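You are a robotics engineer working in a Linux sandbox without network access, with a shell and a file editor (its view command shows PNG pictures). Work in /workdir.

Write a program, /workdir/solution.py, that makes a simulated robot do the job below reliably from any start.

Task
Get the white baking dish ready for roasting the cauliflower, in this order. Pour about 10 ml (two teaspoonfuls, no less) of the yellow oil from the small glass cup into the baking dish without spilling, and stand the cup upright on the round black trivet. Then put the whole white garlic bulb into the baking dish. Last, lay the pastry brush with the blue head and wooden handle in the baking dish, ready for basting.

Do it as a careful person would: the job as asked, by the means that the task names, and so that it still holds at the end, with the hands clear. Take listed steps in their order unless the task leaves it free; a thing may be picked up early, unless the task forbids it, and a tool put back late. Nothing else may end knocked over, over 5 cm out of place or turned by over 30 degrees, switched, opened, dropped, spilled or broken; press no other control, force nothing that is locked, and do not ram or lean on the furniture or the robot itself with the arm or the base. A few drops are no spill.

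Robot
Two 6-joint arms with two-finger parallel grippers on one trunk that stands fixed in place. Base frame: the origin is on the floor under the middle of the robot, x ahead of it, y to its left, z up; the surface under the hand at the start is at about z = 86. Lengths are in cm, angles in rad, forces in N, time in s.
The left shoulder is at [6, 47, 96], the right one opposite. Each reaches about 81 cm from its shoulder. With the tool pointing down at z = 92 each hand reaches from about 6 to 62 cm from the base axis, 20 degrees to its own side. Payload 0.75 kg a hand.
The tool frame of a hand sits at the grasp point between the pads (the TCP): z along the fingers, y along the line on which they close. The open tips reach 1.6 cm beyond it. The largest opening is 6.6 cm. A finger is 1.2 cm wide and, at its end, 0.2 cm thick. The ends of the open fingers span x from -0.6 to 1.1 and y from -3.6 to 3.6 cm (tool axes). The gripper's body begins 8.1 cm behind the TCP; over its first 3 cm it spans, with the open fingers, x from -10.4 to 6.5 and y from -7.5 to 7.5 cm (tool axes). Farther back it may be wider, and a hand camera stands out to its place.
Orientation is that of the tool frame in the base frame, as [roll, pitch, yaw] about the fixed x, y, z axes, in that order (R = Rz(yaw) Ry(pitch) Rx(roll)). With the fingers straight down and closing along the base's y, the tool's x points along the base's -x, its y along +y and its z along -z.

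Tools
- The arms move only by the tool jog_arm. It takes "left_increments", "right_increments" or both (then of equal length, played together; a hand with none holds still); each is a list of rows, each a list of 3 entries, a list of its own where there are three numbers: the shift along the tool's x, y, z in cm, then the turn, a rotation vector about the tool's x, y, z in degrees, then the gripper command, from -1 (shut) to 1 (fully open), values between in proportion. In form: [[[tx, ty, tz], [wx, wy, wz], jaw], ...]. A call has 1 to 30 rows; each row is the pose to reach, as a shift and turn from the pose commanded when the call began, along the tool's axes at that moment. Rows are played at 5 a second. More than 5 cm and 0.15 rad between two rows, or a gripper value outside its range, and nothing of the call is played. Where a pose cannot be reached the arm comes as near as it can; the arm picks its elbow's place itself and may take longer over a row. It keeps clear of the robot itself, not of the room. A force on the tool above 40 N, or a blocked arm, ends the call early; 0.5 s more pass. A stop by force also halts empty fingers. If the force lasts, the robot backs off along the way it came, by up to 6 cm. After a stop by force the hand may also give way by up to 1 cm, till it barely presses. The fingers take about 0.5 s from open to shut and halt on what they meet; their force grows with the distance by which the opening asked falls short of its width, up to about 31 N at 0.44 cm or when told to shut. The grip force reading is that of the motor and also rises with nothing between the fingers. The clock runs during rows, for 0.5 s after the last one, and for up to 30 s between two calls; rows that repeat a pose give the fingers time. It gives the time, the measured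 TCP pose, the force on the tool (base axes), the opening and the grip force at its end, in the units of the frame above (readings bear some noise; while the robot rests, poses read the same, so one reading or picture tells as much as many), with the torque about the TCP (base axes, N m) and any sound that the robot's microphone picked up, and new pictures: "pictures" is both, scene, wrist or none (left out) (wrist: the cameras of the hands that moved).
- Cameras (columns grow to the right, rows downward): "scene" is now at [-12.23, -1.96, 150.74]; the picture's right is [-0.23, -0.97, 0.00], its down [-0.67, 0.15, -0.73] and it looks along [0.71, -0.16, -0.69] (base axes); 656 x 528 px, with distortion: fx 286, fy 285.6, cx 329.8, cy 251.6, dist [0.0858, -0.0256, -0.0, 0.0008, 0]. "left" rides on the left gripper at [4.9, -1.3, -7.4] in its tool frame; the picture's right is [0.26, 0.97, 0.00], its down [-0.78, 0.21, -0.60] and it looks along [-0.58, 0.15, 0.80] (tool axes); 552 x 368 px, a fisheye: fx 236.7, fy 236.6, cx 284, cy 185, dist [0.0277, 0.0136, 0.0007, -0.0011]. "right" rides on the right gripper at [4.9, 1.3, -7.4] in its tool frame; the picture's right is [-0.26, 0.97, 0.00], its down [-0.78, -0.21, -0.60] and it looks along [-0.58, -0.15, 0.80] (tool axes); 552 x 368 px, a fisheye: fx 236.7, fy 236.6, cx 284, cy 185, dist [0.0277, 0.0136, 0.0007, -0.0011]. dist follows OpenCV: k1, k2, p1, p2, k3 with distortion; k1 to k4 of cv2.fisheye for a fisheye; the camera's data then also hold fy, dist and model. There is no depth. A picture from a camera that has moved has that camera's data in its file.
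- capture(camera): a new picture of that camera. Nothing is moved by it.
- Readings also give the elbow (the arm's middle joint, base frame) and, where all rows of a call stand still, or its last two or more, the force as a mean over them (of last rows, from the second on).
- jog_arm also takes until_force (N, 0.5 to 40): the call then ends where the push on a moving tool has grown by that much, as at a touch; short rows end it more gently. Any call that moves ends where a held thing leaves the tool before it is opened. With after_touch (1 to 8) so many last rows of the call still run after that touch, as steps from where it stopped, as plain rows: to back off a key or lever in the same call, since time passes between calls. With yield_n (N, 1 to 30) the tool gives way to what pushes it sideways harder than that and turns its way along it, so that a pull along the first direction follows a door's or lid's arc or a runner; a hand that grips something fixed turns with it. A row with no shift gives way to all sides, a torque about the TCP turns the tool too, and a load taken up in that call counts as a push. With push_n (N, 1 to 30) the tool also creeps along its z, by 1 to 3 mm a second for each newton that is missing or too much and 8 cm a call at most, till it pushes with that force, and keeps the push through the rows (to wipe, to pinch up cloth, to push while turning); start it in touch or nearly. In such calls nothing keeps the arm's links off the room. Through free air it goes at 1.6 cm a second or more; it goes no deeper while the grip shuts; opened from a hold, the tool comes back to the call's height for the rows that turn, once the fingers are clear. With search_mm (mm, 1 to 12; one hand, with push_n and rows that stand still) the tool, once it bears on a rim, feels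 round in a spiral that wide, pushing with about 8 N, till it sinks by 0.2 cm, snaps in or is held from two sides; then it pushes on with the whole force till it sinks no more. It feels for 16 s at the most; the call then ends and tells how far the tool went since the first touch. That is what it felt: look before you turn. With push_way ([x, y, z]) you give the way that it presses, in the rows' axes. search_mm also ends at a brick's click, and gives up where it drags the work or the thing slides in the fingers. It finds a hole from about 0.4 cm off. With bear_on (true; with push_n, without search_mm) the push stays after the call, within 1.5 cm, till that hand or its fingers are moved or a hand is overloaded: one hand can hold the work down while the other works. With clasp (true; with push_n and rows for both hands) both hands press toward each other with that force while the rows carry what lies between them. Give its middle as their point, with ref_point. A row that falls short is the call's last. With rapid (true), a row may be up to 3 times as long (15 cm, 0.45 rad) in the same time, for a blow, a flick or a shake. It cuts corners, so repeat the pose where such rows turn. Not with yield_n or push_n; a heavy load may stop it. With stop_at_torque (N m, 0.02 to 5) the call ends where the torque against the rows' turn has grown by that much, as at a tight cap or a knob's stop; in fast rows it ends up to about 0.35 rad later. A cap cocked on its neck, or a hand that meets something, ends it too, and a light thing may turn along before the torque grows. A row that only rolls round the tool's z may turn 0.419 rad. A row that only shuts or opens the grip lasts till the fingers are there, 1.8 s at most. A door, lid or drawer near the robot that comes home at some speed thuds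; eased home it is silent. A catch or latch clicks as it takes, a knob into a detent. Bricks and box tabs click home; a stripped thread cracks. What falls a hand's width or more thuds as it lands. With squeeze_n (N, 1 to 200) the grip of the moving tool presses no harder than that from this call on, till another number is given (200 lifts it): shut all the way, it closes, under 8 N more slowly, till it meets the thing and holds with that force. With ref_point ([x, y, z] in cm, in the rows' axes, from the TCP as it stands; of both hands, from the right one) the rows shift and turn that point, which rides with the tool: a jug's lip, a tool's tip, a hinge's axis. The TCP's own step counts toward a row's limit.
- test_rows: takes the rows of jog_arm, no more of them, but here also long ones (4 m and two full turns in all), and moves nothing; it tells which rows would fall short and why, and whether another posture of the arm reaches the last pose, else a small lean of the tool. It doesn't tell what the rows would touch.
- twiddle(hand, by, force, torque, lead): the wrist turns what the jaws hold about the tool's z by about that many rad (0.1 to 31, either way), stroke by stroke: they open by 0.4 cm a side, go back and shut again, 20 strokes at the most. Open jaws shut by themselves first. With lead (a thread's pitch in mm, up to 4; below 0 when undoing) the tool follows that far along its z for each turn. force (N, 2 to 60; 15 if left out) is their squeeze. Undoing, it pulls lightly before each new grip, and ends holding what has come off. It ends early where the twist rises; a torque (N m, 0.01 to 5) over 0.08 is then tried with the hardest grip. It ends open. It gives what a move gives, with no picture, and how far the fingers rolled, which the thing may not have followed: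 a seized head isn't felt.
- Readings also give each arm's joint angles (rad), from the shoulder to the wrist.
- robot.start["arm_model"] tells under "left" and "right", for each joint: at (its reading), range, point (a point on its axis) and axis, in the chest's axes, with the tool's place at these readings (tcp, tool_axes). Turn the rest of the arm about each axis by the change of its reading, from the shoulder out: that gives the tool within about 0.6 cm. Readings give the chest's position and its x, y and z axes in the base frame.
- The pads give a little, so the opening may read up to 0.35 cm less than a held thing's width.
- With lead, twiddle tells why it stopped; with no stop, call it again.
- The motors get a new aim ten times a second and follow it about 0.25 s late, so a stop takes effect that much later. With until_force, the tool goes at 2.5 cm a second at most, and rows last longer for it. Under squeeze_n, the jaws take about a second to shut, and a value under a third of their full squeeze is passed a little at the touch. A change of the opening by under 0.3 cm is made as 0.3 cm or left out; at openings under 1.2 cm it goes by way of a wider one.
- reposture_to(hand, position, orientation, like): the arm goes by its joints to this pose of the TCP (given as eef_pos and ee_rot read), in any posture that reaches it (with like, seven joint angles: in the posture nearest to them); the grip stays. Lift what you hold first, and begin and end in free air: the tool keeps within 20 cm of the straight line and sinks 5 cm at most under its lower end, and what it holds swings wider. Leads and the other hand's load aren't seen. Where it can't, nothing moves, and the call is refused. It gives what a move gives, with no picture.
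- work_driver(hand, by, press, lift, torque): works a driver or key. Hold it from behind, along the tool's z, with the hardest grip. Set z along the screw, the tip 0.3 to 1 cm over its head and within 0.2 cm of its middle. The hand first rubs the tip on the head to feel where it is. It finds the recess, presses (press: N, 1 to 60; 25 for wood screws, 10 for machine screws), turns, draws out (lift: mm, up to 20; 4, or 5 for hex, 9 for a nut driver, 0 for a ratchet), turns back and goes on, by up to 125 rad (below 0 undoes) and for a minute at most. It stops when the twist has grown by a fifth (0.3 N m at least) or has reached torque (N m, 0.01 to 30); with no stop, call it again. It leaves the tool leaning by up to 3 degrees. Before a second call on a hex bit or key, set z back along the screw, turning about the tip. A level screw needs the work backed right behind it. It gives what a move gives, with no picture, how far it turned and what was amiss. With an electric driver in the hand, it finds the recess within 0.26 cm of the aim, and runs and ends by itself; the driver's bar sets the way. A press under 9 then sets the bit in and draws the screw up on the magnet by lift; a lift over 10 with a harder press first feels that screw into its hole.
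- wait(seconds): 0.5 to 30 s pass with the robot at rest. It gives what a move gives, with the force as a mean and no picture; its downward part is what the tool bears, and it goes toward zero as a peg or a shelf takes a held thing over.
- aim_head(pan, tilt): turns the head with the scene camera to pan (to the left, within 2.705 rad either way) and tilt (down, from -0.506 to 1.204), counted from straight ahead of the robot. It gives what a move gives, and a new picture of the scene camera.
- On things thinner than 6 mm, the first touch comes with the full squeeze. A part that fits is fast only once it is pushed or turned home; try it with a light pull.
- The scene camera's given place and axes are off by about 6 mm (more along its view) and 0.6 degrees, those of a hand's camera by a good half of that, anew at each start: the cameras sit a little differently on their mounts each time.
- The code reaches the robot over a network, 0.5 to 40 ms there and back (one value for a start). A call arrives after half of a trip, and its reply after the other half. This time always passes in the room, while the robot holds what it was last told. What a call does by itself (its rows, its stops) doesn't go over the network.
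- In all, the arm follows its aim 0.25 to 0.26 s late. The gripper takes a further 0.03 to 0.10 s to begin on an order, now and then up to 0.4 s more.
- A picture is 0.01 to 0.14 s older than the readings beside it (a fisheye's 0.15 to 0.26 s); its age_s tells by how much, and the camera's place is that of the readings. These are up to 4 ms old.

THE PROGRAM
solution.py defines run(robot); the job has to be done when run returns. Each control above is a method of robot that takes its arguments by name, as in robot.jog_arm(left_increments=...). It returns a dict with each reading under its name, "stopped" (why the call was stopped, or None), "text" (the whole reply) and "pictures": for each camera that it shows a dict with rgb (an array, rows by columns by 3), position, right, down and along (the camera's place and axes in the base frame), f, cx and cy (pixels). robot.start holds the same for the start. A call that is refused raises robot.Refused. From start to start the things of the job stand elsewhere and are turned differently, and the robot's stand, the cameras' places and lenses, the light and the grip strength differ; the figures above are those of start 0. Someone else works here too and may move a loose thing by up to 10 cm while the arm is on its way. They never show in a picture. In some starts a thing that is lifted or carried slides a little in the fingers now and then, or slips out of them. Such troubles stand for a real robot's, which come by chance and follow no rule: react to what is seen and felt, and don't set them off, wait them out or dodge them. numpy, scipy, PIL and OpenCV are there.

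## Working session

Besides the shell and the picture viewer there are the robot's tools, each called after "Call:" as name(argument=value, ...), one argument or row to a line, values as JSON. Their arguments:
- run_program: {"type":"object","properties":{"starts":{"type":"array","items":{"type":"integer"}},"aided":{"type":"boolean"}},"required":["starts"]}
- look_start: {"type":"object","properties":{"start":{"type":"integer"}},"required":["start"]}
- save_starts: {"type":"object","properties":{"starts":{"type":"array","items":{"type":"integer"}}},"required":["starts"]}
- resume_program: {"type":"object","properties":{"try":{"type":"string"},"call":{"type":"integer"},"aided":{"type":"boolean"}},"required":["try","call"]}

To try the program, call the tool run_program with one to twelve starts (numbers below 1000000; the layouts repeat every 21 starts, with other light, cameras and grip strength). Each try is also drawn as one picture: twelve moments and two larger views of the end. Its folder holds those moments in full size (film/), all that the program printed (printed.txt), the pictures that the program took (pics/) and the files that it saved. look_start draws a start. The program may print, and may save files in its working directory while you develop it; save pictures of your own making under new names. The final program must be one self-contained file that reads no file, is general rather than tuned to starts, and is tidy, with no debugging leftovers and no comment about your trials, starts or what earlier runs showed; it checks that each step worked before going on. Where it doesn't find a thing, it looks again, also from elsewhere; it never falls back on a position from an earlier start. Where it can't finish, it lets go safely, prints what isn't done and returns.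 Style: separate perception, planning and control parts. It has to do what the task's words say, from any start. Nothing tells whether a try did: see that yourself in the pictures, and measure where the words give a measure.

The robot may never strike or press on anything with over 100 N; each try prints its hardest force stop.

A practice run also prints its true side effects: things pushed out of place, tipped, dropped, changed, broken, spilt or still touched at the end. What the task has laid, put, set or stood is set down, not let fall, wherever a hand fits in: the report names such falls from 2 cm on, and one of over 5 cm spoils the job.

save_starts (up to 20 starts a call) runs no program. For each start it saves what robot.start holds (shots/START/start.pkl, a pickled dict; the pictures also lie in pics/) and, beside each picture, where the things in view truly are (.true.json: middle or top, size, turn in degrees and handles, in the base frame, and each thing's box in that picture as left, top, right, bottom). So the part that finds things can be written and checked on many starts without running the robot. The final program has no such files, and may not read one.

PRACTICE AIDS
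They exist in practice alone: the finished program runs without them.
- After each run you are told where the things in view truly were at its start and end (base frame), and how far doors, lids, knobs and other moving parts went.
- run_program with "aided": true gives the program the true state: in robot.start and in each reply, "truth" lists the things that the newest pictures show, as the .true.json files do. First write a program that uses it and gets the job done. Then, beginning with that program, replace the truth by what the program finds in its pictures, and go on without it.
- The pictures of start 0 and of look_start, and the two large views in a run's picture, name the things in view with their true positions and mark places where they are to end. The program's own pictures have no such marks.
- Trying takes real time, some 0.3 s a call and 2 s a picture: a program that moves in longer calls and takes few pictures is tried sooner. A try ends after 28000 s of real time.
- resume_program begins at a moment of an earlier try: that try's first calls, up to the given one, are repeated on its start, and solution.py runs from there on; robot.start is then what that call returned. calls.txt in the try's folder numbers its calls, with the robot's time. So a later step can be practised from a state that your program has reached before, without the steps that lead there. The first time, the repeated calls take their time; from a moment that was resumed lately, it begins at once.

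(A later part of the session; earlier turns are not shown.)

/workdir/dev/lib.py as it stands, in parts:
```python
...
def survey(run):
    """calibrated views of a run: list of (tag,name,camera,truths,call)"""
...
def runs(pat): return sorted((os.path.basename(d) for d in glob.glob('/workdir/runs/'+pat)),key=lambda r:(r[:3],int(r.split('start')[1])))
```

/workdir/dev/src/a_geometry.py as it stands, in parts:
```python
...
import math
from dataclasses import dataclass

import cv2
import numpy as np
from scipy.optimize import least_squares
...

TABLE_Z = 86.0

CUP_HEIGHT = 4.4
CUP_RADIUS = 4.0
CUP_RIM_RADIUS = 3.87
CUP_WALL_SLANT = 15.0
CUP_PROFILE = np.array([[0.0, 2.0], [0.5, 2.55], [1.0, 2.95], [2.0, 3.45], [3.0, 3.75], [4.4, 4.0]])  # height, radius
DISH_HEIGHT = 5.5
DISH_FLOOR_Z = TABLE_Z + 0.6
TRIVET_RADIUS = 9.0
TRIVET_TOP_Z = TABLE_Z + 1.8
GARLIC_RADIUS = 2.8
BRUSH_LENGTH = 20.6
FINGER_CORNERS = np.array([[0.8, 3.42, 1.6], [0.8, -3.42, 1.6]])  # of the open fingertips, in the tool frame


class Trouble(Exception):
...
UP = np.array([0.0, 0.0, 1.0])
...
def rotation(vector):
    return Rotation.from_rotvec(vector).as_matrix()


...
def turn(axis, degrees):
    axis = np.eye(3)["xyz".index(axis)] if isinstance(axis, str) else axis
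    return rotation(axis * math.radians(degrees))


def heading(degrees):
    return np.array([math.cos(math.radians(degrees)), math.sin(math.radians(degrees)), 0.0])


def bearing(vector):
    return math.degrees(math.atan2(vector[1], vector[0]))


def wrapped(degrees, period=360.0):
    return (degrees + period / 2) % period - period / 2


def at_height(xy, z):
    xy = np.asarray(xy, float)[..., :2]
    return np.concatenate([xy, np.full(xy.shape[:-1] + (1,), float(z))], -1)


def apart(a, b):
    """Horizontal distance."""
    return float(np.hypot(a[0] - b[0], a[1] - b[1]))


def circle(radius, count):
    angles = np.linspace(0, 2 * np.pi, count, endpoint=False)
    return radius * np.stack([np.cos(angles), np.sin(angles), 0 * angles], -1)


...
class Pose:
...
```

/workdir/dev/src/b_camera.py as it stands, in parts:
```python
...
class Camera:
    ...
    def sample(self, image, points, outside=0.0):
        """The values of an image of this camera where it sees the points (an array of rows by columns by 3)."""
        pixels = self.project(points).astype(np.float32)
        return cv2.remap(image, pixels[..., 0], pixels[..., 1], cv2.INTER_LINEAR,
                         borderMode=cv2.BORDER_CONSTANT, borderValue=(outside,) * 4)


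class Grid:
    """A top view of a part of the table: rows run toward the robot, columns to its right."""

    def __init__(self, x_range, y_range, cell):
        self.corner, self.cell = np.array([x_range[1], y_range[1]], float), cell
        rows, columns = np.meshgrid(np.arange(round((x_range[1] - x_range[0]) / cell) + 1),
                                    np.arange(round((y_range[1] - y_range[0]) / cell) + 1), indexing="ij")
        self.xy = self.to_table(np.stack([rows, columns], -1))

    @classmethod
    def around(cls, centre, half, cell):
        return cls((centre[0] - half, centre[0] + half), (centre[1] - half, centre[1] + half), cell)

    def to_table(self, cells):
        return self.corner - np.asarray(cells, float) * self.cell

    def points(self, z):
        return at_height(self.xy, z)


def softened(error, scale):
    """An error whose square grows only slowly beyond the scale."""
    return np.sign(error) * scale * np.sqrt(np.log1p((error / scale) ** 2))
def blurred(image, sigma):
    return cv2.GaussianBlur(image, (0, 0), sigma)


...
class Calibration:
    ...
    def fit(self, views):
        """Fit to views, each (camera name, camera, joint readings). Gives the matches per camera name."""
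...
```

View /workdir/dev/v.png

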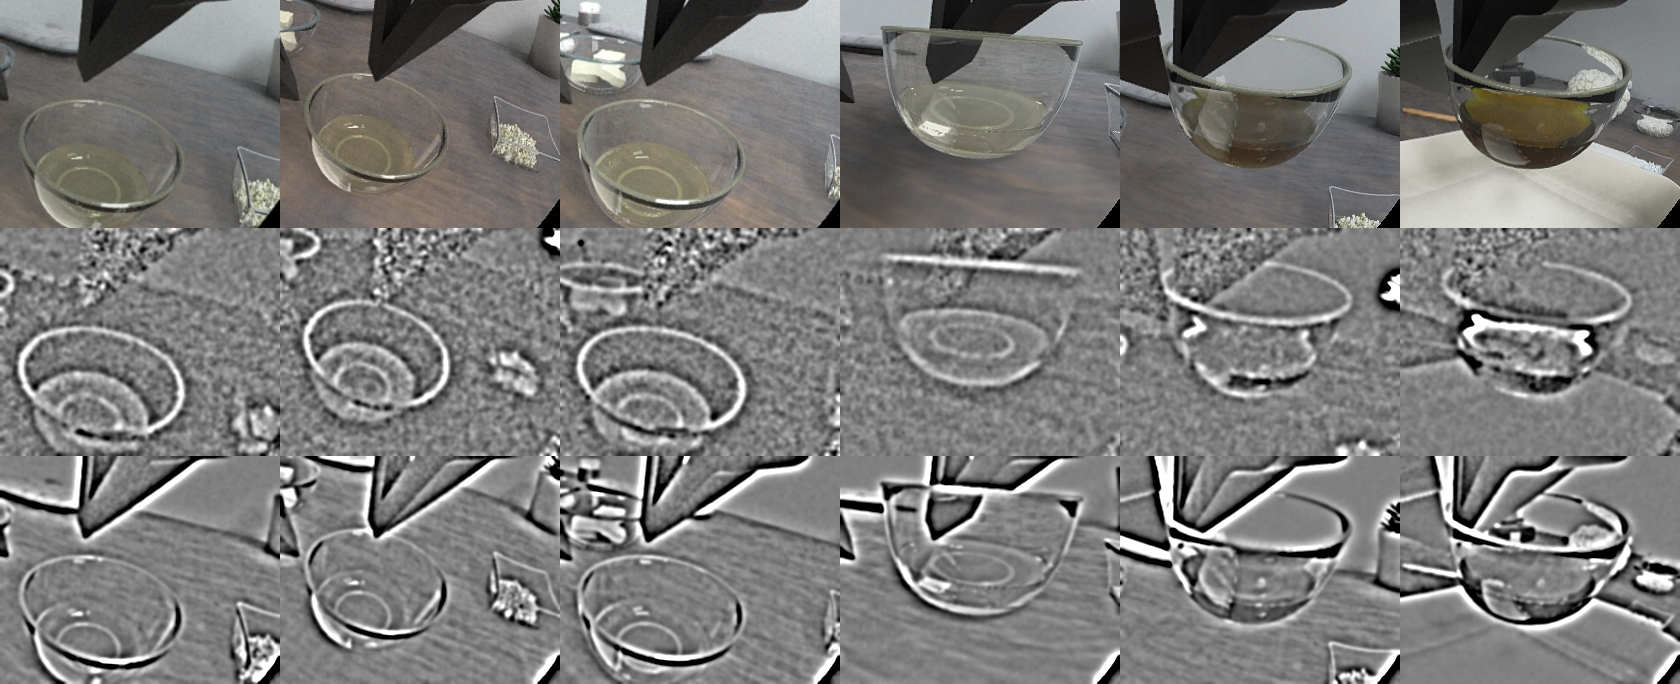

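```bash
cd /workdir/dev; python - <<'E'
p='src/b_camera.py'; s=open(p).read()
s=s.replace('''                         borderMode=cv2.BORDER_CONSTANT, borderValue=(outside,) * 4)
''','''                         borderMode=cv2.BORDER_CONSTANT, borderValue=(outside,) * 4)

    @cached_property
    def tones(self):
        """Log colours, counted from those of the table's wood."""
        shades = np.log(self.rgb + 8)
        table = self.sample(shades, Grid(TABLE_X, TABLE_Y, 1.0).points(TABLE_Z)).reshape(-1, 3)
        table = table[table.min(1) > 0]
        table = table[np.argsort(table.sum(1))]
        return shades - table[int(0.45 * len(table)):int(0.7 * len(table))].mean(0)

    @cached_property
    def bright(self):
        return self.tones.mean(2)

    @cached_property
    def warm(self):
        """Above zero for orange and yellow, below for blue."""
        return self.tones[..., 0] - self.tones[..., 2]

    @cached_property
    def green(self):
        """About zero for all shades of the wood, above for olive and green."""
        return self.tones @ np.float32([-0.62, 1.0, -0.38])
''')
open(p,'w').write(s)
p='src/a_geometry.py'; s=open(p).read()
s=s.replace("from dataclasses import dataclass\n","from dataclasses import dataclass\nfrom functools import cached_property\nfrom itertools import product\n")
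s=s.replace("TABLE_Z = 86.0\n","TABLE_Z = 86.0\nTABLE_X, TABLE_Y = (20.0, 92.0), (-75.0, 60.0)  # the part of the table that is searched\n")
s=s.replace("CUP_RIM_RADIUS = 3.87\n","CUP_RIM_RADIUS = 3.87\nCUP_RIM_HEIGHT = 4.3\n")
s=s.replace("DISH_HEIGHT = 5.5\n","DISH_HALF_SIZE = np.array([12.9, 10.9])\nDISH_HEIGHT = 5.5\n")
s=s.replace("GARLIC_RADIUS = 2.8\n","GARLIC_RADIUS = 2.8\nGARLIC_WAIST = 2.0  # height of its widest part\n")
s=s.replace("BRUSH_LENGTH = 20.6\n","BRUSH_LENGTH = 20.6\nBRUSH_HEAD_LENGTH = 6.0\nBRUSH_THICKNESS = 1.1\n")
open(p,'w').write(s)
E
cat > src/c_finders.py <<'E'

# ======================================================================================
# Perception: the things of the job
# ======================================================================================

def lying_at(xy, yaw, z=TABLE_Z):
    return Pose(at_height(xy, z), turn("z", yaw))


def climb(score, start, steps, rounds=5, width=2):
    """The numbers near the start with the best score, searched on ever finer lattices, and that score."""
    best, steps = np.array(start, float), np.array(steps, float)
    lattice = np.array(list(product(range(-width, width + 1), repeat=len(best))))
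    for _ in range(rounds):
        candidates = best + lattice * steps
        scores = score(candidates)
        best, steps = candidates[scores.argmax()], steps * (0.5 if width > 1 else 0.7)
    return best, float(scores.max())


def laid_out(points, placings):
    """Points of a thing's own frame for each of many placings (x, y, yaw) on the table."""
    axes = rotation(np.radians(placings[:, 2:3]) * UP)
    return np.einsum("nij,pj->npi", axes, points) + at_height(placings[:, None], 0.0)


def contrast(camera, image, inner, outer, full):
    """For each row of point pairs: how clearly the image is higher at the inner ones, from -1 to 1."""
    step = camera.sample(image, inner, np.nan) - camera.sample(image, outer, np.nan)
    return np.tanh(np.nan_to_num(step) / full).mean(1)


def ring_kernel(inner, outer, cell):
    span = np.arange(-math.ceil(outer / cell), math.ceil(outer / cell) + 1) * cell
    radius = np.hypot(span[:, None], span[None])
    kernel = ((radius >= inner) & (radius <= outer)).astype(np.float32)
    return kernel / kernel.sum()


def ring_mean(image, inner, outer, cell):
    return cv2.filter2D(image.astype(np.float32), -1, ring_kernel(inner, outer, cell), borderType=cv2.BORDER_CONSTANT)


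def peaks(score, grid, floor, spacing):
    """Places on the table where the score is highest nearby and above the floor, the best first."""
    size = 2 * round(spacing / grid.cell) + 1
    cells = np.argwhere((score >= cv2.dilate(score, np.ones((size, size), np.uint8))) & (score > floor))
    return grid.to_table(cells[np.argsort(-score[tuple(cells.T)])])


def search_grid(near, reach, cell):
    return Grid(TABLE_X, TABLE_Y, cell) if near is None else Grid.around(near, reach, cell)


def rounded_outline(half_size, radius, z):
    """Points round a rectangle with round corners, and the outward direction at each."""
    far = circle(20.0, 72)[:, :2]
    for _ in range(8):
        core = np.clip(far, radius - half_size, half_size - radius)
        outward = (far - core) / np.linalg.norm(far - core, axis=1, keepdims=True)
        edge = core + radius * outward
        far = far * ((np.linalg.norm(edge, axis=1) + 0.05) / np.linalg.norm(far, axis=1))[:, None]
    return at_height(edge, z), at_height(outward, 0.0)


def find_dish(camera, near=None):
    """The pose of the dish's foot (x along its length) in a picture from far off, or None."""
    grid = search_grid(near, 30, 0.5)
    white = camera.sample(camera.bright, grid.points(TABLE_Z + DISH_HEIGHT - 1)) > 0.4
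    fullness = ring_mean(white, 0, 12, grid.cell)
    if fullness.max() < 0.5:
        return None
    handles = np.array([[15.4 * end, side, TABLE_Z + DISH_HEIGHT - 0.3] for end in (1, -1) for side in range(-4, 5)])
    parts = (rounded_outline(DISH_HALF_SIZE, 3.2, TABLE_Z + DISH_HEIGHT),
             rounded_outline(DISH_HALF_SIZE - 1.0, 3.0, TABLE_Z + 0.7), (handles, np.sign(handles) * [1, 0, 0]))
    points, outward = (np.concatenate(part) for part in zip(*parts))
    whiteness = np.clip(camera.bright, 0.15, 0.55)

    def score(placings, depth):
        return contrast(camera, whiteness, laid_out(points - depth * outward, placings),
                        laid_out(points + depth * outward, placings), 0.4)

    middle = peaks(fullness, grid, 0.5, 10)[0]
    placings = np.array([[*(middle + shift), yaw] for shift in product(np.arange(-6, 6.1, 1.5), repeat=2)
                         for yaw in range(0, 180, 10)])
    placing = placings[score(placings, 1.5).argmax()]
    placing, quality = climb(lambda p: score(p, 0.7), placing, [0.7, 0.7, 4])
    return lying_at(placing, placing[2]) if quality > 0.18 else None


def find_trivet(cameras, near=None):
    """The middle of the trivet's top, known by its ring and its bars, or None."""
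    grid = search_grid(near, 26, 0.25)
    kernel = ring_kernel(TRIVET_RADIUS - 1.3, TRIVET_RADIUS + 0.1, grid.cell)
    span = np.arange(len(kernel)) - len(kernel) // 2
    twice = 2 * np.arctan2(span[:, None], span[None])
    score = 0
    for camera in cameras:
        shade = camera.sample(camera.bright, grid.points(TRIVET_TOP_Z), np.nan)
        down, across = np.gradient(blurred(shade, 0.8))
        slope = np.nan_to_num(across + 1j * down)
        grain = (slope ** 2 / (np.abs(slope) ** 2 + 0.03 ** 2)).astype(np.complex64)
        ring = sum(cv2.filter2D(part.copy(), -1, kernel * wave(twice), borderType=cv2.BORDER_CONSTANT)
                   for part, wave in ((grain.real, np.cos), (grain.imag, np.sin)))
        bars = np.hypot(*(ring_mean(part, 0, TRIVET_RADIUS - 1.5, grid.cell) for part in (grain.real, grain.imag)))
        score = score + np.sqrt(np.maximum(ring, 0) * bars)
    found = peaks(score, grid, 0.25, 8)
    return at_height(found[0], TRIVET_TOP_Z) if len(found) else None


def oil_map(camera, grid):
    """How much each place looks like the oil in a glass: olive, and no brighter than the wood."""
    points = grid.points(TABLE_Z + 1.5)
    bright, warm, green = (camera.sample(image, points) for image in (camera.bright, camera.warm, camera.green))
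    green, warm = (ring_mean(image, 0, 2.2, grid.cell) - ring_mean(image, 5, 7, grid.cell) for image in (green, warm))
    plain = ring_mean(np.abs(bright - ring_mean(bright, 5, 7, grid.cell)) < 0.3, 0, 2.2, grid.cell)
    return np.minimum(green / 0.05, 1.0) * plain * np.clip(0.6 + warm / 0.15, 0.3, 1.0)


def guess_cup_places(camera):
    """Places where the oil cup may stand, from a picture taken far off, the likeliest first."""
    grid = search_grid(None, 0, 0.4)
    return list(at_height(peaks(oil_map(camera, grid), grid, 0.2, 4), TABLE_Z))


def rim_image(camera):
    """High along thin greenish lines, such as the bead of the cup's rim."""
    green = np.log(camera.rgb + 20) @ np.float32([-0.62, 1.0, -0.38])
    ridge = np.tanh((blurred(green, 1.8) - blurred(green, 6)) / 0.015)
    return ridge * (blurred(camera.rgb.mean(2), 1.5) > 45)


def find_cup(camera, near):
    """The middle of the standing cup's rim in a close picture, or None."""
    grid, ridge = search_grid(near, 18, 0.12), rim_image(camera)
    rim_z, rim = TABLE_Z + CUP_RIM_HEIGHT, circle(CUP_RIM_RADIUS, 72)
    score = ring_mean(camera.sample(ridge, grid.points(rim_z)), CUP_RIM_RADIUS - 0.15, CUP_RIM_RADIUS + 0.15, grid.cell)
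    for place in peaks(score, grid, 0.2, 3)[:3]:
        middle, quality = climb(lambda c: camera.sample(ridge, c[:, None] + rim).mean(1),
                                at_height(place, rim_z), [0.2, 0.2, 0.1], rounds=4, width=4)
        contents = camera.sample(camera.bright, (middle - 2.8 * UP + circle(1.5, 24))[None])
        if quality > 0.35 and np.median(contents) < 0.45:
            return middle
    return None


def find_held_cup(camera, expected, pinch):
    """The pose of the held cup's rim, which may have swung about the pinched point or slid; None if not seen."""
    ridge, rim = rim_image(camera), expected.place(circle(CUP_RIM_RADIUS, 60)) - pinch
    inward = (expected.position - pinch) * [1, 1, 0] / apart(expected.position, pinch)
    axes = np.array([inward, np.cross(UP, inward), UP])

    def moved(changes):
        return rotation(np.radians(changes[:, :3]) @ axes), pinch + changes[:, 3:] @ axes[[0, 2]]

    def score(changes):
        swings, pivots = moved(changes)
        return camera.sample(ridge, np.einsum("nij,pj->npi", swings, rim) + pivots[:, None]).mean(1)

    coarse = np.array(list(product(range(-15, 31, 3), range(-8, 9, 4), range(-15, 16, 5), [0], np.arange(-1.2, 1, 0.3))))
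    change, quality = max((climb(score, start, [1.5, 1.5, 2.5, 0.12, 0.15], rounds=6, width=1)
                           for start in coarse[np.argsort(-score(coarse))[:4]]), key=lambda fit: fit[1])
    (swing,), (pivot,) = moved(change[None])
    return Pose(pivot + swing @ (expected.position - pinch), swing @ expected.axes) if quality > 0.35 else None


def guess_garlic_places(camera, near=None):
    """Places of small white round things, the one with the most garlic-like tint first."""
    grid = search_grid(near, 18, 0.25)
    points = grid.points(TABLE_Z + GARLIC_WAIST + 0.3)
    white = camera.sample(camera.bright, points) > 0.38
    score = ring_mean(white, 0, GARLIC_RADIUS - 0.3, grid.cell) - ring_mean(white, 3.6, 4.6, grid.cell)
    places = at_height(peaks(blurred(score, 1), grid, 0.5, 3), TABLE_Z)
    tint = camera.warm - 3 * camera.green
    disc = np.concatenate([circle(radius, 16) for radius in (0.7, 1.4)]) + (GARLIC_WAIST + 0.3) * UP
    tints = np.array([np.median(camera.sample(tint, (place + disc)[None])) for place in places])
    return [places[index] for index in np.argsort(-tints) if tints[index] > GARLIC_LEAST_TINT]


def find_garlic(camera, near):
    """Where the garlic stands, from a close picture taken from above, or None."""
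    edge = circle(1.0, 54)

    def score(places):
        waists = at_height(places, TABLE_Z + GARLIC_WAIST)[:, None]
        return contrast(camera, camera.bright, waists + edge * (GARLIC_RADIUS - 0.35),
                        waists + edge * (GARLIC_RADIUS + 0.05), 0.5)

    for guess in guess_garlic_places(camera, near)[:2]:
        place, quality = climb(score, guess[:2], [0.2, 0.2], rounds=3, width=5)
        if quality > 0.35:
            return at_height(place, TABLE_Z)
    return None


def find_brush(camera, near=None, floor_z=TABLE_Z):
    """The pose of the brush's middle on its floor (x toward the blue head), or None."""
    grid, z = search_grid(near, 24, 0.3), floor_z + 0.7 * BRUSH_THICKNESS
    half, neck = BRUSH_LENGTH / 2, BRUSH_LENGTH / 2 - BRUSH_HEAD_LENGTH
    warm = blurred(camera.warm, 0.8)
    handle, head = np.linspace(0.8 - half, neck - 0.3, 24), np.linspace(neck + 0.3, half - 0.6, 10)
    pairs = [([x, 0.45 * side, z], [x, 1.45 * side, z]) for x in handle for side in (1, -1)]
    pairs += [([x, 2.3 * side, z], [x, 1.3 * side, z]) for x in head for side in (1, -1)]
    pairs += [([neck - 0.4, y, z], [neck + 0.4, y, z]) for y in np.linspace(-0.7, 0.7, 10)]
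    warmer, colder = np.array(pairs).transpose(1, 0, 2)

    def score(placings):
        return contrast(camera, warm, laid_out(warmer, placings), laid_out(colder, placings), 0.4)

    fits = []
    for blue in peaks(ring_mean(camera.sample(warm, grid.points(z)) < -0.3, 0, 3, grid.cell), grid, 0.15, 4)[:4]:
        placings = np.array([[*(blue - back * heading(yaw)[:2] + side * heading(yaw + 90)[:2]), yaw]
                             for yaw in range(0, 360, 4) for back in (5.5, 6.5, 7.5) for side in (-0.5, 0, 0.5)])
        fits.append(climb(score, placings[score(placings).argmax()], [0.4, 0.4, 2]))
    placing, quality = max(fits, key=lambda fit: fit[1], default=(None, 0))
    return lying_at(placing, placing[2], floor_z) if quality > 0.3 else None

E
sed -i 's/^BRUSH_LENGTH = 20.6/GARLIC_LEAST_TINT = -0.13\nBRUSH_LENGTH = 20.6/' src/a_geometry.py
cat > tf.py <<'E'
from lib import *
Q=[]; _climb=climb
def climb(*a,**k):
    r=_climb(*a,**k); Q.append(round(r[1],2)); return r
_peaks=peaks; PK=[]
def peaks(score,grid,floor,sp):
    r=_peaks(score,grid,floor*.5,sp); PK[:]=[round(float(score[tuple(np.round((grid.corner-p)/grid.cell).astype(int))]),2) for p in r[:3]]; return _peaks(score,grid,floor,sp)
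def err(p,t,period=360):
    if p is None: return 'NONE'
    if isinstance(p,Pose): return f"{(p.position-t['centre'])[:2].round(1)} {wrapped(bearing(p.axes[:,0])-t['yaw'],period):.0f}"
    return str((p-t['centre'])[:2].round(1))
def q():
    s=str(max(Q,default=0)); Q.clear(); return s
if __name__=='__main__':
  for run in runs(sys.argv[1]):
    V=survey(run); D={}
    for t,n,c,T,_ in V: D.setdefault((t,n),(c,T))
    c,_=D['cal','scene']; T=V[-1][3]; t0=time.time(); N=lambda n: np.array(T[n]['centre'])
    o=[run[4:],'dish',err(find_dish(c),T['baking dish'],180),q(),'triv',err(find_trivet([c]),T['trivet']),str(PK),'cup',err(guess_cup_places(c)[0],T['glass oil cup']),str(PK),'gar',*[err(g,T['garlic bulb']) for g in guess_garlic_places(c)],'br',err(find_brush(c),T['pastry brush']),q(),round(time.time()-t0,1),'\n     ']
    for k in ('cup_near','cup_pre'): p=find_cup(D[k,'right'][0],N('glass oil cup')); o+=[k,None if p is None else (p-N('glass oil cup')-[0,0,2.1]).round(1),q()]
    for k in ('garlic_hi','garlic_lo'):
        if (k,'right') in D: o+=['g',err(find_garlic(D[k,'right'][0],N('garlic bulb')),T['garlic bulb']),q()]
    for k in ('brush_hi','brush_lo'):
        if (k,'left') in D: o+=['b',err(find_brush(D[k,'left'][0],N('pastry brush')),T['pastry brush']),q()]
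    if ('dish','scene') in D: o+=['dish',err(find_dish(D['dish','scene'][0],N('baking dish')),T['baking dish'],180),q()]
    for k in ('right','scene'): o+=['t',err(find_trivet([D['trivet',k][0]],N('trivet')),T['trivet']),PK[:2]]
    print(*o)
E
python tf.py '014_*'
```

```text
start0 dish [-0.7  0.6] 0 0 triv [-0.2  0.3] [] cup [-0.4  0.9] [] gar [-0.4  0.1] [15.6 20.6] [ 42.9 -34.9] br [-0.1 -0.4] 2 0 0.2 
      cup_near [ 0.   0.4 -0.2] 0 cup_pre None 0 g [-0.2  0.4] 0 g [-0.2  0.2] 0 b [ 0.5 -0.3] -1 0 b [0.2 0. ] -0 0 dish [-0.6  0.6] 0 0 t [-0.2  0. ] [] t [-0.2  0.5] []
start1 dish [ 0.2 -0.5] -2 0 triv [-0.2 -0. ] [] cup [0.1 0.5] [] gar [-0.5 -0.1] [11.8 20.6] br [ 0.6 -0.2] 1 0 0.2 
      cup_near [-0.1 -0.1 -0.1] 0 cup_pre None 0 g [-0.2  0. ] 0 g [-0.2 -0. ] 0 b [ 0.7 -0.2] -1 0 b [0.6 0. ] -1 0 dish [0.3 0.2] 2 0 t [ 0.  -0.5] [] t [-0.2  0. ] []
start3 dish [ 0.2 -0.2] -2 0 triv [0.  0.4] [] cup [0.5 1.1] [] gar [0.  0.1] [12.5 25.6] [ 39.  -28.4] br [0.2 0.3] 0 0 0.2 
      cup_near [ 0.1  0.4 -0. ] 0 cup_pre [ 0.1  0.3 -0.1] 0 g [0.1 0.2] 0 g [0.2 0.2] 0 b [0.3 0.3] -0 0 b [0.3 0.3] 0 0 dish [0.4 0.4] 2 0 t [0.2 0.2] [] t [0.  0.5] []
start4 dish [-0.3 -1.1] -0 0 triv [-0.8 -0.9] [] cup [ 0.3 -0.9] [] gar [-0.5 -0.7] [13.7 19.6] [ 40.2 -38.2] br [-0.1 -0.9] -1 0 0.2 
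      cup_near [-0.5 -1.1 -0. ] 0 cup_pre [-0.5 -1.  -0. ] 0 g [-0.6 -0.6] 0 g [-0.6 -0.6] 0 b [ 0.6 -0.8] -1 0 b [ 0.4 -0.8] -2 0 dish [-1.   1.9] -2 0 t [-0.5 -1. ] [] t [-0.8 -0.8] []
start5 dish [-0.2 -0.3] 0 0 triv [-0.7 -0. ] [] cup [-0.7 -0.9] [] gar [-0.7 -0.1] [ 37.6 -36.9] br [-0.1 -0.1] -0 0 0.2 
      cup_near [-0.4  0.1 -0.3] 0 cup_pre None 0 g NONE 0 g [-0.6 -0.1] 0 b [ 0.4 -0.1] -0 0 b [ 0.3 -0. ] 1 0 dish [-0.1 -0.2] -2 0 t [-0.5  0. ] [] t [-0.8  0. ] []
start7 dish [-0.6  0.6] 1 0 triv [0.5 0.5] [] cup [-0.6  0.6] [] gar [0.1 0.1] [ 39.2 -34.4] [40.6 30.6] br [-0.1  0.4] 1 0 0.2 
      cup_near [ 0.2  0.7 -0.3] 0 cup_pre [ 0.2  0.6 -0.2] 0 g NONE 0 g NONE 0 b [-0.2  0.3] 0 0 b [-0.1  0.5] -0 0 dish [-0.6  0.6] 2 0 t [0.5 0.2] [] t [0.5 0.5] []
start8 dish [0.6 0.4] 0 0 triv [ 0.5 -0. ] [] cup [ 0.9 -0.3] [] gar [ 0.4 -0.3] br [ 0.7 -0.1] -0 0 0.2 
      cup_near [ 0.7 -0.1 -0. ] 0 cup_pre None 0 g [ 0.5 -0.1] 0 g [ 0.5 -0.1] 0 b [1. 0.] -0 0 b [1. 0.] 0 0 dish [0.6 0.3] 0 0 t [0.5 0. ] [] t [0.5 0. ] []
start9 dish [-0.1 -0.2] -0 0 triv [-0.5 -0.8] [] cup [ 1.2 -0.6] [] gar [-0.2 -0.7] br [ 1.1 -0.6] -0 0 0.2 
      cup_near [ 0.2 -1.3  0. ] 0 cup_pre None 0 g [ 0.  -0.4] 0 g [ 0.1 -0.5] 0 b [ 1.4 -0.9] -1 0 b [ 1.3 -1. ] 1 0 dish [-0.1 -0.2] -0 0 t [ 0.  -0.8] [] t [-0.5 -0.5] []
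start10 dish [-0.1 -0.5] 0 0 triv [0.1 0.1] [] cup [0.4 0.5] [] gar [-0.2  0.1] [ 46.6 -43.9] [17.3 11.1] br [-0.  -0.1] -1 0 0.2 
      cup_near [ 0.1  0.1 -0.2] 0 cup_pre [ 0.1  0.1 -0.1] 0 g NONE 0 g [ 0.1 -0.1] 0 b [0.1 0.1] 0 0 b [0.3 0.1] 1 0 dish [-0.5 -0.4] -2 0 t [0.2 0. ] [] t [-0.  0.] []
start11 dish [-0.3 -0.5] -2 0 triv [-0.6  0. ] [] cup [-0.8  1. ] [] gar [-0.9 -0.1] [15.3  9.2] [21.8 14.2] [9.6 9.2] br [ 0.  -0.1] 1 0 0.2 
      cup_near [-0.5  0.  -0.1] 0 cup_pre [-0.6 -0.  -0. ] 0 g [-0.8 -0.1] 0 g [-0.7 -0.1] 0 t [-0.5 -0.2] [] t [-0.5  0. ] []
```

```bash
cd /workdir/dev; ls; wc -l src/*.py; cat src/a_geometry.py; cat src/b_camera.py
```

```text
ba.py
ba2.txt
ba6.txt
ba_005_start0.pkl
ba_005_start2.pkl
ba_005_start6.pkl
base.py
base2.py
cal0.py
cam.py
e1.py
e2.py
e3.py
e4.py
e5.py
e6.py
e6h.py
e7.py
fake.py
fitm.py
harness.py
kin.py
lib.py
list.py
m0.png
m1.png
mk.py
mont.py
pud.py
src
t.py
t2.py
tf.py
v.png
v2.png
x_survey.py
  174 src/a_geometry.py
  237 src/b_camera.py
  217 src/c_finders.py
  153 src/e_control.py
  781 total
"""Pour oil into the baking dish, stand the cup on the trivet, add the garlic and the brush.

Parts, from top to bottom: geometry, perception, planning, control, the job.
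Lengths are in cm, in the robot's base frame. Angles are in degrees, joint angles in rad.
"""
import math
from dataclasses import dataclass
from functools import cached_property
from itertools import product

import cv2
import numpy as np
from scipy.optimize import least_squares
from scipy.spatial.transform import Rotation

TABLE_Z = 86.0
TABLE_X, TABLE_Y = (20.0, 92.0), (-75.0, 60.0)  # the part of the table that is searched

CUP_HEIGHT = 4.4
CUP_RADIUS = 4.0
CUP_RIM_RADIUS = 3.87
CUP_RIM_HEIGHT = 4.3
CUP_WALL_SLANT = 15.0
CUP_PROFILE = np.array([[0.0, 2.0], [0.5, 2.55], [1.0, 2.95], [2.0, 3.45], [3.0, 3.75], [4.4, 4.0]])  # height, radius
DISH_HALF_SIZE = np.array([12.9, 10.9])
DISH_HEIGHT = 5.5
DISH_FLOOR_Z = TABLE_Z + 0.6
TRIVET_RADIUS = 9.0
TRIVET_TOP_Z = TABLE_Z + 1.8
GARLIC_RADIUS = 2.8
GARLIC_WAIST = 2.0  # height of its widest part
GARLIC_LEAST_TINT = -0.13
BRUSH_LENGTH = 20.6
BRUSH_HEAD_LENGTH = 6.0
BRUSH_THICKNESS = 1.1
FINGER_CORNERS = np.array([[0.8, 3.42, 1.6], [0.8, -3.42, 1.6]])  # of the open fingertips, in the tool frame


class Trouble(Exception):
    """A step cannot be finished."""


# ======================================================================================
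# Geometry
# ======================================================================================

UP = np.array([0.0, 0.0, 1.0])
FINGERS_DOWN = np.diag([-1.0, 1.0, -1.0])
JOINTS = [0, 1, 3, 4, 5, 6]


def rotation(vector):
    return Rotation.from_rotvec(vector).as_matrix()


def rotation_vector(matrix):
    return Rotation.from_matrix(matrix).as_rotvec()


def turn(axis, degrees):
    axis = np.eye(3)["xyz".index(axis)] if isinstance(axis, str) else axis
    return rotation(axis * math.radians(degrees))


def heading(degrees):
    return np.array([math.cos(math.radians(degrees)), math.sin(math.radians(degrees)), 0.0])


def bearing(vector):
    return math.degrees(math.atan2(vector[1], vector[0]))


def wrapped(degrees, period=360.0):
    return (degrees + period / 2) % period - period / 2


def at_height(xy, z):
    xy = np.asarray(xy, float)[..., :2]
    return np.concatenate([xy, np.full(xy.shape[:-1] + (1,), float(z))], -1)


def apart(a, b):
    """Horizontal distance."""
    return float(np.hypot(a[0] - b[0], a[1] - b[1]))


def circle(radius, count):
    angles = np.linspace(0, 2 * np.pi, count, endpoint=False)
    return radius * np.stack([np.cos(angles), np.sin(angles), 0 * angles], -1)


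def orthonormal(matrix):
    u, _, vt = np.linalg.svd(np.asarray(matrix, float))
    return u @ vt


@dataclass
class Pose:
    position: np.ndarray
    axes: np.ndarray

    def __matmul__(self, other):
        return Pose(self.position + self.axes @ other.position, self.axes @ other.axes)

    def inverse(self):
        return Pose(-self.axes.T @ self.position, self.axes.T)

    def place(self, points):
        return np.asarray(points, float) @ self.axes.T + self.position

    def shifted(self, shift):
        return Pose(self.position + shift, self.axes)

    def nudged(self, change):
        """Shifted by change[:3] and turned by change[3:] (rad), along its own axes."""
        return self @ Pose(np.asarray(change[:3]), rotation(change[3:]))

    def toward(self, other, share):
        swing = rotation_vector(other.axes @ self.axes.T)
        return Pose(self.position + share * (other.position - self.position), rotation(share * swing) @ self.axes)

    def gap(self, other):
        """Distance (cm) and angle (rad) to another pose."""
        return (np.linalg.norm(other.position - self.position),
                np.linalg.norm(rotation_vector(other.axes @ self.axes.T)))


class Kinematics:
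    """The six joints of one arm, from the model that the robot reports."""

    def __init__(self, start, hand):
        model, chest = start["arm_model"][hand], np.array(start["chest position"])
        self.rest = np.array(model["at"])[JOINTS]
        self.limits = np.array(model["range"])[JOINTS]
        self.points = np.array(model["point"])[JOINTS] + chest
        axes = np.array(model["axis"])[JOINTS]
        self.axes = axes / np.linalg.norm(axes, axis=1, keepdims=True)
        self.tool = Pose(np.array(model["tcp"]) + chest, orthonormal(np.array(model["tool_axes"]).T))
        self.shoulder = self.points[1]

    def chain(self, joints):
        """The tool's pose, and a point and the axis of each joint."""
        frame, points, axes = Pose(np.zeros(3), np.eye(3)), [], []
        for point, axis, swing in zip(self.points, self.axes, rotation(self.axes * (joints - self.rest)[:, None])):
            points.append(frame.place(point))
            axes.append(frame.axes @ axis)
            frame = frame @ Pose(point - swing @ point, swing)
        return frame @ self.tool, np.array(points), np.array(axes)

    def forward(self, joints):
        return self.chain(joints)[0]

    def inverse(self, pose, seed):
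        """The joint angles near the seed that reach the pose, or None."""
        joints = np.array(seed, float)
        for _ in range(50):
            tool, points, axes = self.chain(joints)
            error = np.r_[pose.position - tool.position, 20 * rotation_vector(pose.axes @ tool.axes.T)]
            if np.abs(error).max() < 0.005:
                inside = (joints > self.limits[:, 0] + 0.06) & (joints < self.limits[:, 1] - 0.06)
                return joints if inside.all() else None
            jacobian = np.r_[np.cross(axes, tool.position - points).T, 20 * axes.T]
            step = np.linalg.solve(jacobian.T @ jacobian + 0.05 * np.eye(6), jacobian.T @ error)
            joints += step * min(1.0, 0.3 / np.abs(step).max())
        return None

    def posture(self, pose):
        """The joint angles for a pose with the elbow up and the wrist bent down, or None."""
        wrist = pose.position - 20 * pose.axes[:, 2]
        seed = np.array([math.radians(bearing(wrist - self.shoulder)) * self.axes[0, 2], 0.2, 1.5, 0.0, 1.0, 0.0])
        tool, _, axes = self.chain(seed)
        seed[5] = rotation_vector(pose.axes @ tool.axes.T) @ axes[5]
        return self.inverse(pose, seed)


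# ======================================================================================
# Perception: cameras and their calibration
# ======================================================================================

class Camera:
    """One picture with its lens and its place."""

    def __init__(self, picture):
        self.rgb = np.asarray(picture["rgb"])[..., :3].astype(np.float32)
        self.reported = Pose(np.array(picture["position"], float),
                             orthonormal(np.array([picture["right"], picture["down"], picture["along"]]).T))
        self.pose = self.reported
        self.focal = np.array([picture["f"], picture.get("fy", picture["f"])])
        self.centre = np.array([picture["cx"], picture["cy"]])
        self.dist = np.array(picture.get("dist", np.zeros(5)), float)
        self.fisheye = picture.get("model") == "fisheye"

    def project(self, points):
        """Pixels of base-frame points."""
        return self.pixels(self.pose.inverse().place(points))

    def pixels(self, points):
        """Pixels of points in the camera's own frame; those that the lens cannot see land outside the picture."""
        x, y, z = np.moveaxis(points, -1, 0)
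        k, radius = self.dist, np.hypot(x, y) + 1e-9
        angle = np.arctan2(radius, z)
        if self.fisheye:
            a2 = angle ** 2
            scale = angle * (1 + a2 * (k[0] + a2 * (k[1] + a2 * (k[2] + a2 * k[3])))) / radius
            u, v = x * scale, y * scale
        else:
            a, b = x / np.maximum(z, 1e-3), y / np.maximum(z, 1e-3)
            r2 = a * a + b * b
            gain = 1 + r2 * (k[0] + r2 * (k[1] + r2 * k[4]))
            u = a * gain + 2 * k[2] * a * b + k[3] * (r2 + 2 * a * a)
            v = b * gain + k[2] * (r2 + 2 * b * b) + 2 * k[3] * a * b
        return np.where((angle < 1.08)[..., None], np.stack([u, v], -1) * self.focal + self.centre, -99.0)

    def sample(self, image, points, outside=0.0):
        """The values of an image of this camera where it sees the points (an array of rows by columns by 3)."""
        pixels = self.project(points).astype(np.float32)
        return cv2.remap(image, pixels[..., 0], pixels[..., 1], cv2.INTER_LINEAR,
                         borderMode=cv2.BORDER_CONSTANT, borderValue=(outside,) * 4)

    @cached_property
    def tones(self):
        """Log colours, counted from those of the table's wood."""
        shades = np.log(self.rgb + 8)
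        table = self.sample(shades, Grid(TABLE_X, TABLE_Y, 1.0).points(TABLE_Z)).reshape(-1, 3)
        table = table[table.min(1) > 0]
        table = table[np.argsort(table.sum(1))]
        return shades - table[int(0.45 * len(table)):int(0.7 * len(table))].mean(0)

    @cached_property
    def bright(self):
        return self.tones.mean(2)

    @cached_property
    def warm(self):
        """Above zero for orange and yellow, below for blue."""
        return self.tones[..., 0] - self.tones[..., 2]

    @cached_property
    def green(self):
        """About zero for all shades of the wood, above for olive and green."""
        return self.tones @ np.float32([-0.62, 1.0, -0.38])


class Grid:
    """A top view of a part of the table: rows run toward the robot, columns to its right."""

    def __init__(self, x_range, y_range, cell):
        self.corner, self.cell = np.array([x_range[1], y_range[1]], float), cell
        rows, columns = np.meshgrid(np.arange(round((x_range[1] - x_range[0]) / cell) + 1),
                                    np.arange(round((y_range[1] - y_range[0]) / cell) + 1), indexing="ij")
        self.xy = self.to_table(np.stack([rows, columns], -1))

    @classmethod
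    def around(cls, centre, half, cell):
        return cls((centre[0] - half, centre[0] + half), (centre[1] - half, centre[1] + half), cell)

    def to_table(self, cells):
        return self.corner - np.asarray(cells, float) * self.cell

    def points(self, z):
        return at_height(self.xy, z)


def softened(error, scale):
    """An error whose square grows only slowly beyond the scale."""
    return np.sign(error) * scale * np.sqrt(np.log1p((error / scale) ** 2))


def blurred(image, sigma):
    return cv2.GaussianBlur(image, (0, 0), sigma)


def eroded(mask, size):
    return cv2.erode(mask.astype(np.uint8), np.ones((size, size), np.uint8))


def largest_blob(mask):
    count, labels, stats, _ = cv2.connectedComponentsWithStats(mask.astype(np.uint8))
    return labels == 1 + stats[1:, cv2.CC_STAT_AREA].argmax() if count > 1 else labels > 0


def grain_map(camera, grid):
    """The wood grain seen from above, and where the camera sees it well."""
    grey = blurred(camera.rgb.mean(2), 1.5)
    points = grid.points(TABLE_Z)
    seen = camera.sample(grey, points)
    sight = points - camera.pose.position
    distance = np.linalg.norm(sight, axis=-1)
    steepness = -sight[..., 2] / distance
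    sharp = (distance / camera.focal[0] / np.sqrt(steepness) < (0.26 if camera.fisheye else 0.5)) & (steepness > 0.33)
    wood = np.percentile(seen[sharp & (seen > 0)], 60)
    bare = eroded((grey > 0.55 * wood) & (grey < 1.7 * wood), 7).astype(np.float32)
    valid = ((camera.sample(bare, points) > 0.99) & sharp).astype(np.float32)
    shade = camera.sample(np.log(camera.rgb + 8).mean(2), points) * valid
    fine, coarse = (blurred(shade, sigma) / (blurred(valid, sigma) + 1e-4) for sigma in (1, 5))
    return np.clip((fine - coarse) * valid, -0.08, 0.08), valid


def match_grain(first, second, reach, half=14, spacing=18):
    """Cells of two grain maps that show the same spot, as rows of four numbers."""
    usable = eroded(first[1], 2 * half + 1) & eroded(second[1], half)
    edge, found = half + reach, []
    for i, j in edge + spacing * np.argwhere(usable[edge:-edge:spacing, edge:-edge:spacing]):
        score = cv2.matchTemplate(second[0][i - edge:i + edge + 1, j - edge:j + edge + 1],
                                  first[0][i - half:i + half + 1, j - half:j + half + 1], cv2.TM_CCORR_NORMED)
        _, best, _, (x, y) = cv2.minMaxLoc(score)
        if best > 0.5 and 0 < x < 2 * reach and 0 < y < 2 * reach:
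            fine = [0.5 * (a - b) / min(a + b - 2 * best, -1e-6)
                    for a, b in (score[[y - 1, y + 1], x], score[y, [x - 1, x + 1]])]
            found.append([i, j, i + y - reach + fine[0], j + x - reach + fine[1]])
    found = np.array(found)
    if len(found) < 12:
        return None
    warp, agreeing = cv2.findHomography(found[:, :2], found[:, 2:], cv2.RANSAC, 1.5)
    return found[agreeing[:, 0] > 0] if warp is not None and agreeing.sum() >= 10 else None


def finger_corners(cameras, tool):
    """Pixels of the open fingers' two corners, from pictures of one hand camera; tool belongs to the first."""
    greys = [camera.rgb.mean(2) for camera in cameras]
    shade = np.median([grey / np.percentile(grey, 70) for grey in greys], 0).astype(np.float32)
    pixels = []
    for corner in FINGER_CORNERS:
        guess, beyond = cameras[0].project(tool.place([corner, corner + [0.3, -0.1 * np.sign(corner[1]), 0.3]]))
        patch = cv2.resize(cv2.getRectSubPix(shade, (50, 50), guess.tolist()), None, fx=4, fy=4,
                           interpolation=cv2.INTER_CUBIC)
        black = np.percentile(patch, 3)
        finger = largest_blob(patch < black + 0.5 * min(np.percentile(patch, 75) - black, 0.6))
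        cells = np.argwhere(finger)[:, ::-1]
        outward = cells @ (beyond - guess) / np.linalg.norm(beyond - guess)
        pixels.append(guess + (cells[outward > outward.max() - 2].mean(0) - 99.5) / 4)
    return np.array(pixels)


class Calibration:
    """How far the joint readings and the cameras' mounts are off.

    The table's grain has to lie at the same place in every picture, and each hand camera has to see
    its fingertips where they are; that fixes all the numbers.
    """

    SPANS = {"right": slice(0, 12), "left": slice(12, 24), "scene": slice(24, 30)}
    ARM_SPREAD = [0.03, 0.015, 0.015, 0.06, 0.04, 0.06] + [0.35] * 3 + [0.006] * 3
    SPREAD = np.array(2 * ARM_SPREAD + [0.6] * 3 + [0.01] * 3)

    def __init__(self, kinematics):
        self.kinematics = kinematics
        self.values = np.zeros(30)

    def joint_offsets(self, hand):
        return self.values[self.SPANS[hand]][:6]

    def true_pose(self, name, camera, joints, values=None):
        own = (self.values if values is None else values)[self.SPANS[name]]
        if name == "scene":
            return camera.reported.nudged(own)
        arm = self.kinematics[name]
        mount = arm.forward(joints).inverse() @ camera.reported
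        return (arm.forward(joints + own[:6]) @ mount).nudged(own[6:])

    def fit(self, views):
        """Fit to views, each (camera name, camera, joint readings). Gives the matches per camera name."""
        grid, corners = Grid((20, 100), (-80, 65), 0.15), {}
        self._place(views)
        for hand in self.kinematics:
            first = next(index for index, view in enumerate(views) if view[0] == hand)
            tool = self.kinematics[hand].forward(views[first][2] + self.joint_offsets(hand))
            corners[first] = finger_corners([camera for name, camera, _ in views if name == hand], tool)
        for reach, tolerance in ((30, 4.0), (12, 2.0), (5, 1.5)):
            owners, rays = self._matches(views, grid, reach)
            fit = least_squares(self._misfit, self.values, x_scale=self.SPREAD, max_nfev=25,
                                args=(views, owners, rays, corners, tolerance))
            self.values = fit.x
            self._place(views)
        good = np.abs(fit.fun[:2 * len(owners)]).reshape(-1, 2).max(1) < 1.0
        names = np.array([name for name, _, _ in views])[owners[good]]
        return {name: int((names == name).sum()) for name in self.SPANS}

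    def _place(self, views):
        for name, camera, joints in views:
            camera.pose = self.true_pose(name, camera, joints)

    @staticmethod
    def _matches(views, grid, reach):
        maps = [grain_map(camera, grid) for _, camera, _ in views]
        owners, rays = [np.zeros((0, 2), int)], [np.zeros((0, 2, 3))]
        for i in range(len(views)):
            for j in range(i):
                cells = match_grain(maps[i], maps[j], reach)
                if cells is not None:
                    spots = at_height(grid.to_table(cells.reshape(-1, 2, 2)), TABLE_Z)
                    owners.append(np.tile([i, j], (len(cells), 1)))
                    rays.append(np.stack([views[view][1].pose.inverse().place(spots[:, side])
                                          for side, view in enumerate((i, j))], 1))
        return np.concatenate(owners), np.concatenate(rays)

    def _misfit(self, values, views, owners, rays, corners, tolerance):
        poses = [self.true_pose(*view, values) for view in views]
        origins = np.array([pose.position for pose in poses])[owners]
        ways = np.einsum("nsij,nsj->nsi", np.array([pose.axes for pose in poses])[owners], rays)
        stretch = (TABLE_Z - origins[..., 2]) / ways[..., 2]
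        spots = origins[..., :2] + ways[..., :2] * stretch[..., None]
        error = (spots[:, 0] - spots[:, 1]) / (0.08 * np.sqrt(np.abs(stretch.prod(1))))[:, None]
        misfits = [softened(error, tolerance).ravel()]
        for index, pixels in corners.items():
            hand, camera, joints = views[index]
            tool = self.kinematics[hand].forward(joints + values[self.SPANS[hand]][:6])
            seen = camera.pixels(poses[index].inverse().place(tool.place(FINGER_CORNERS)))
            misfits.append(8 * softened(seen - pixels, 4.0).ravel())
        return np.concatenate(misfits + [3 * values / self.SPREAD])
```

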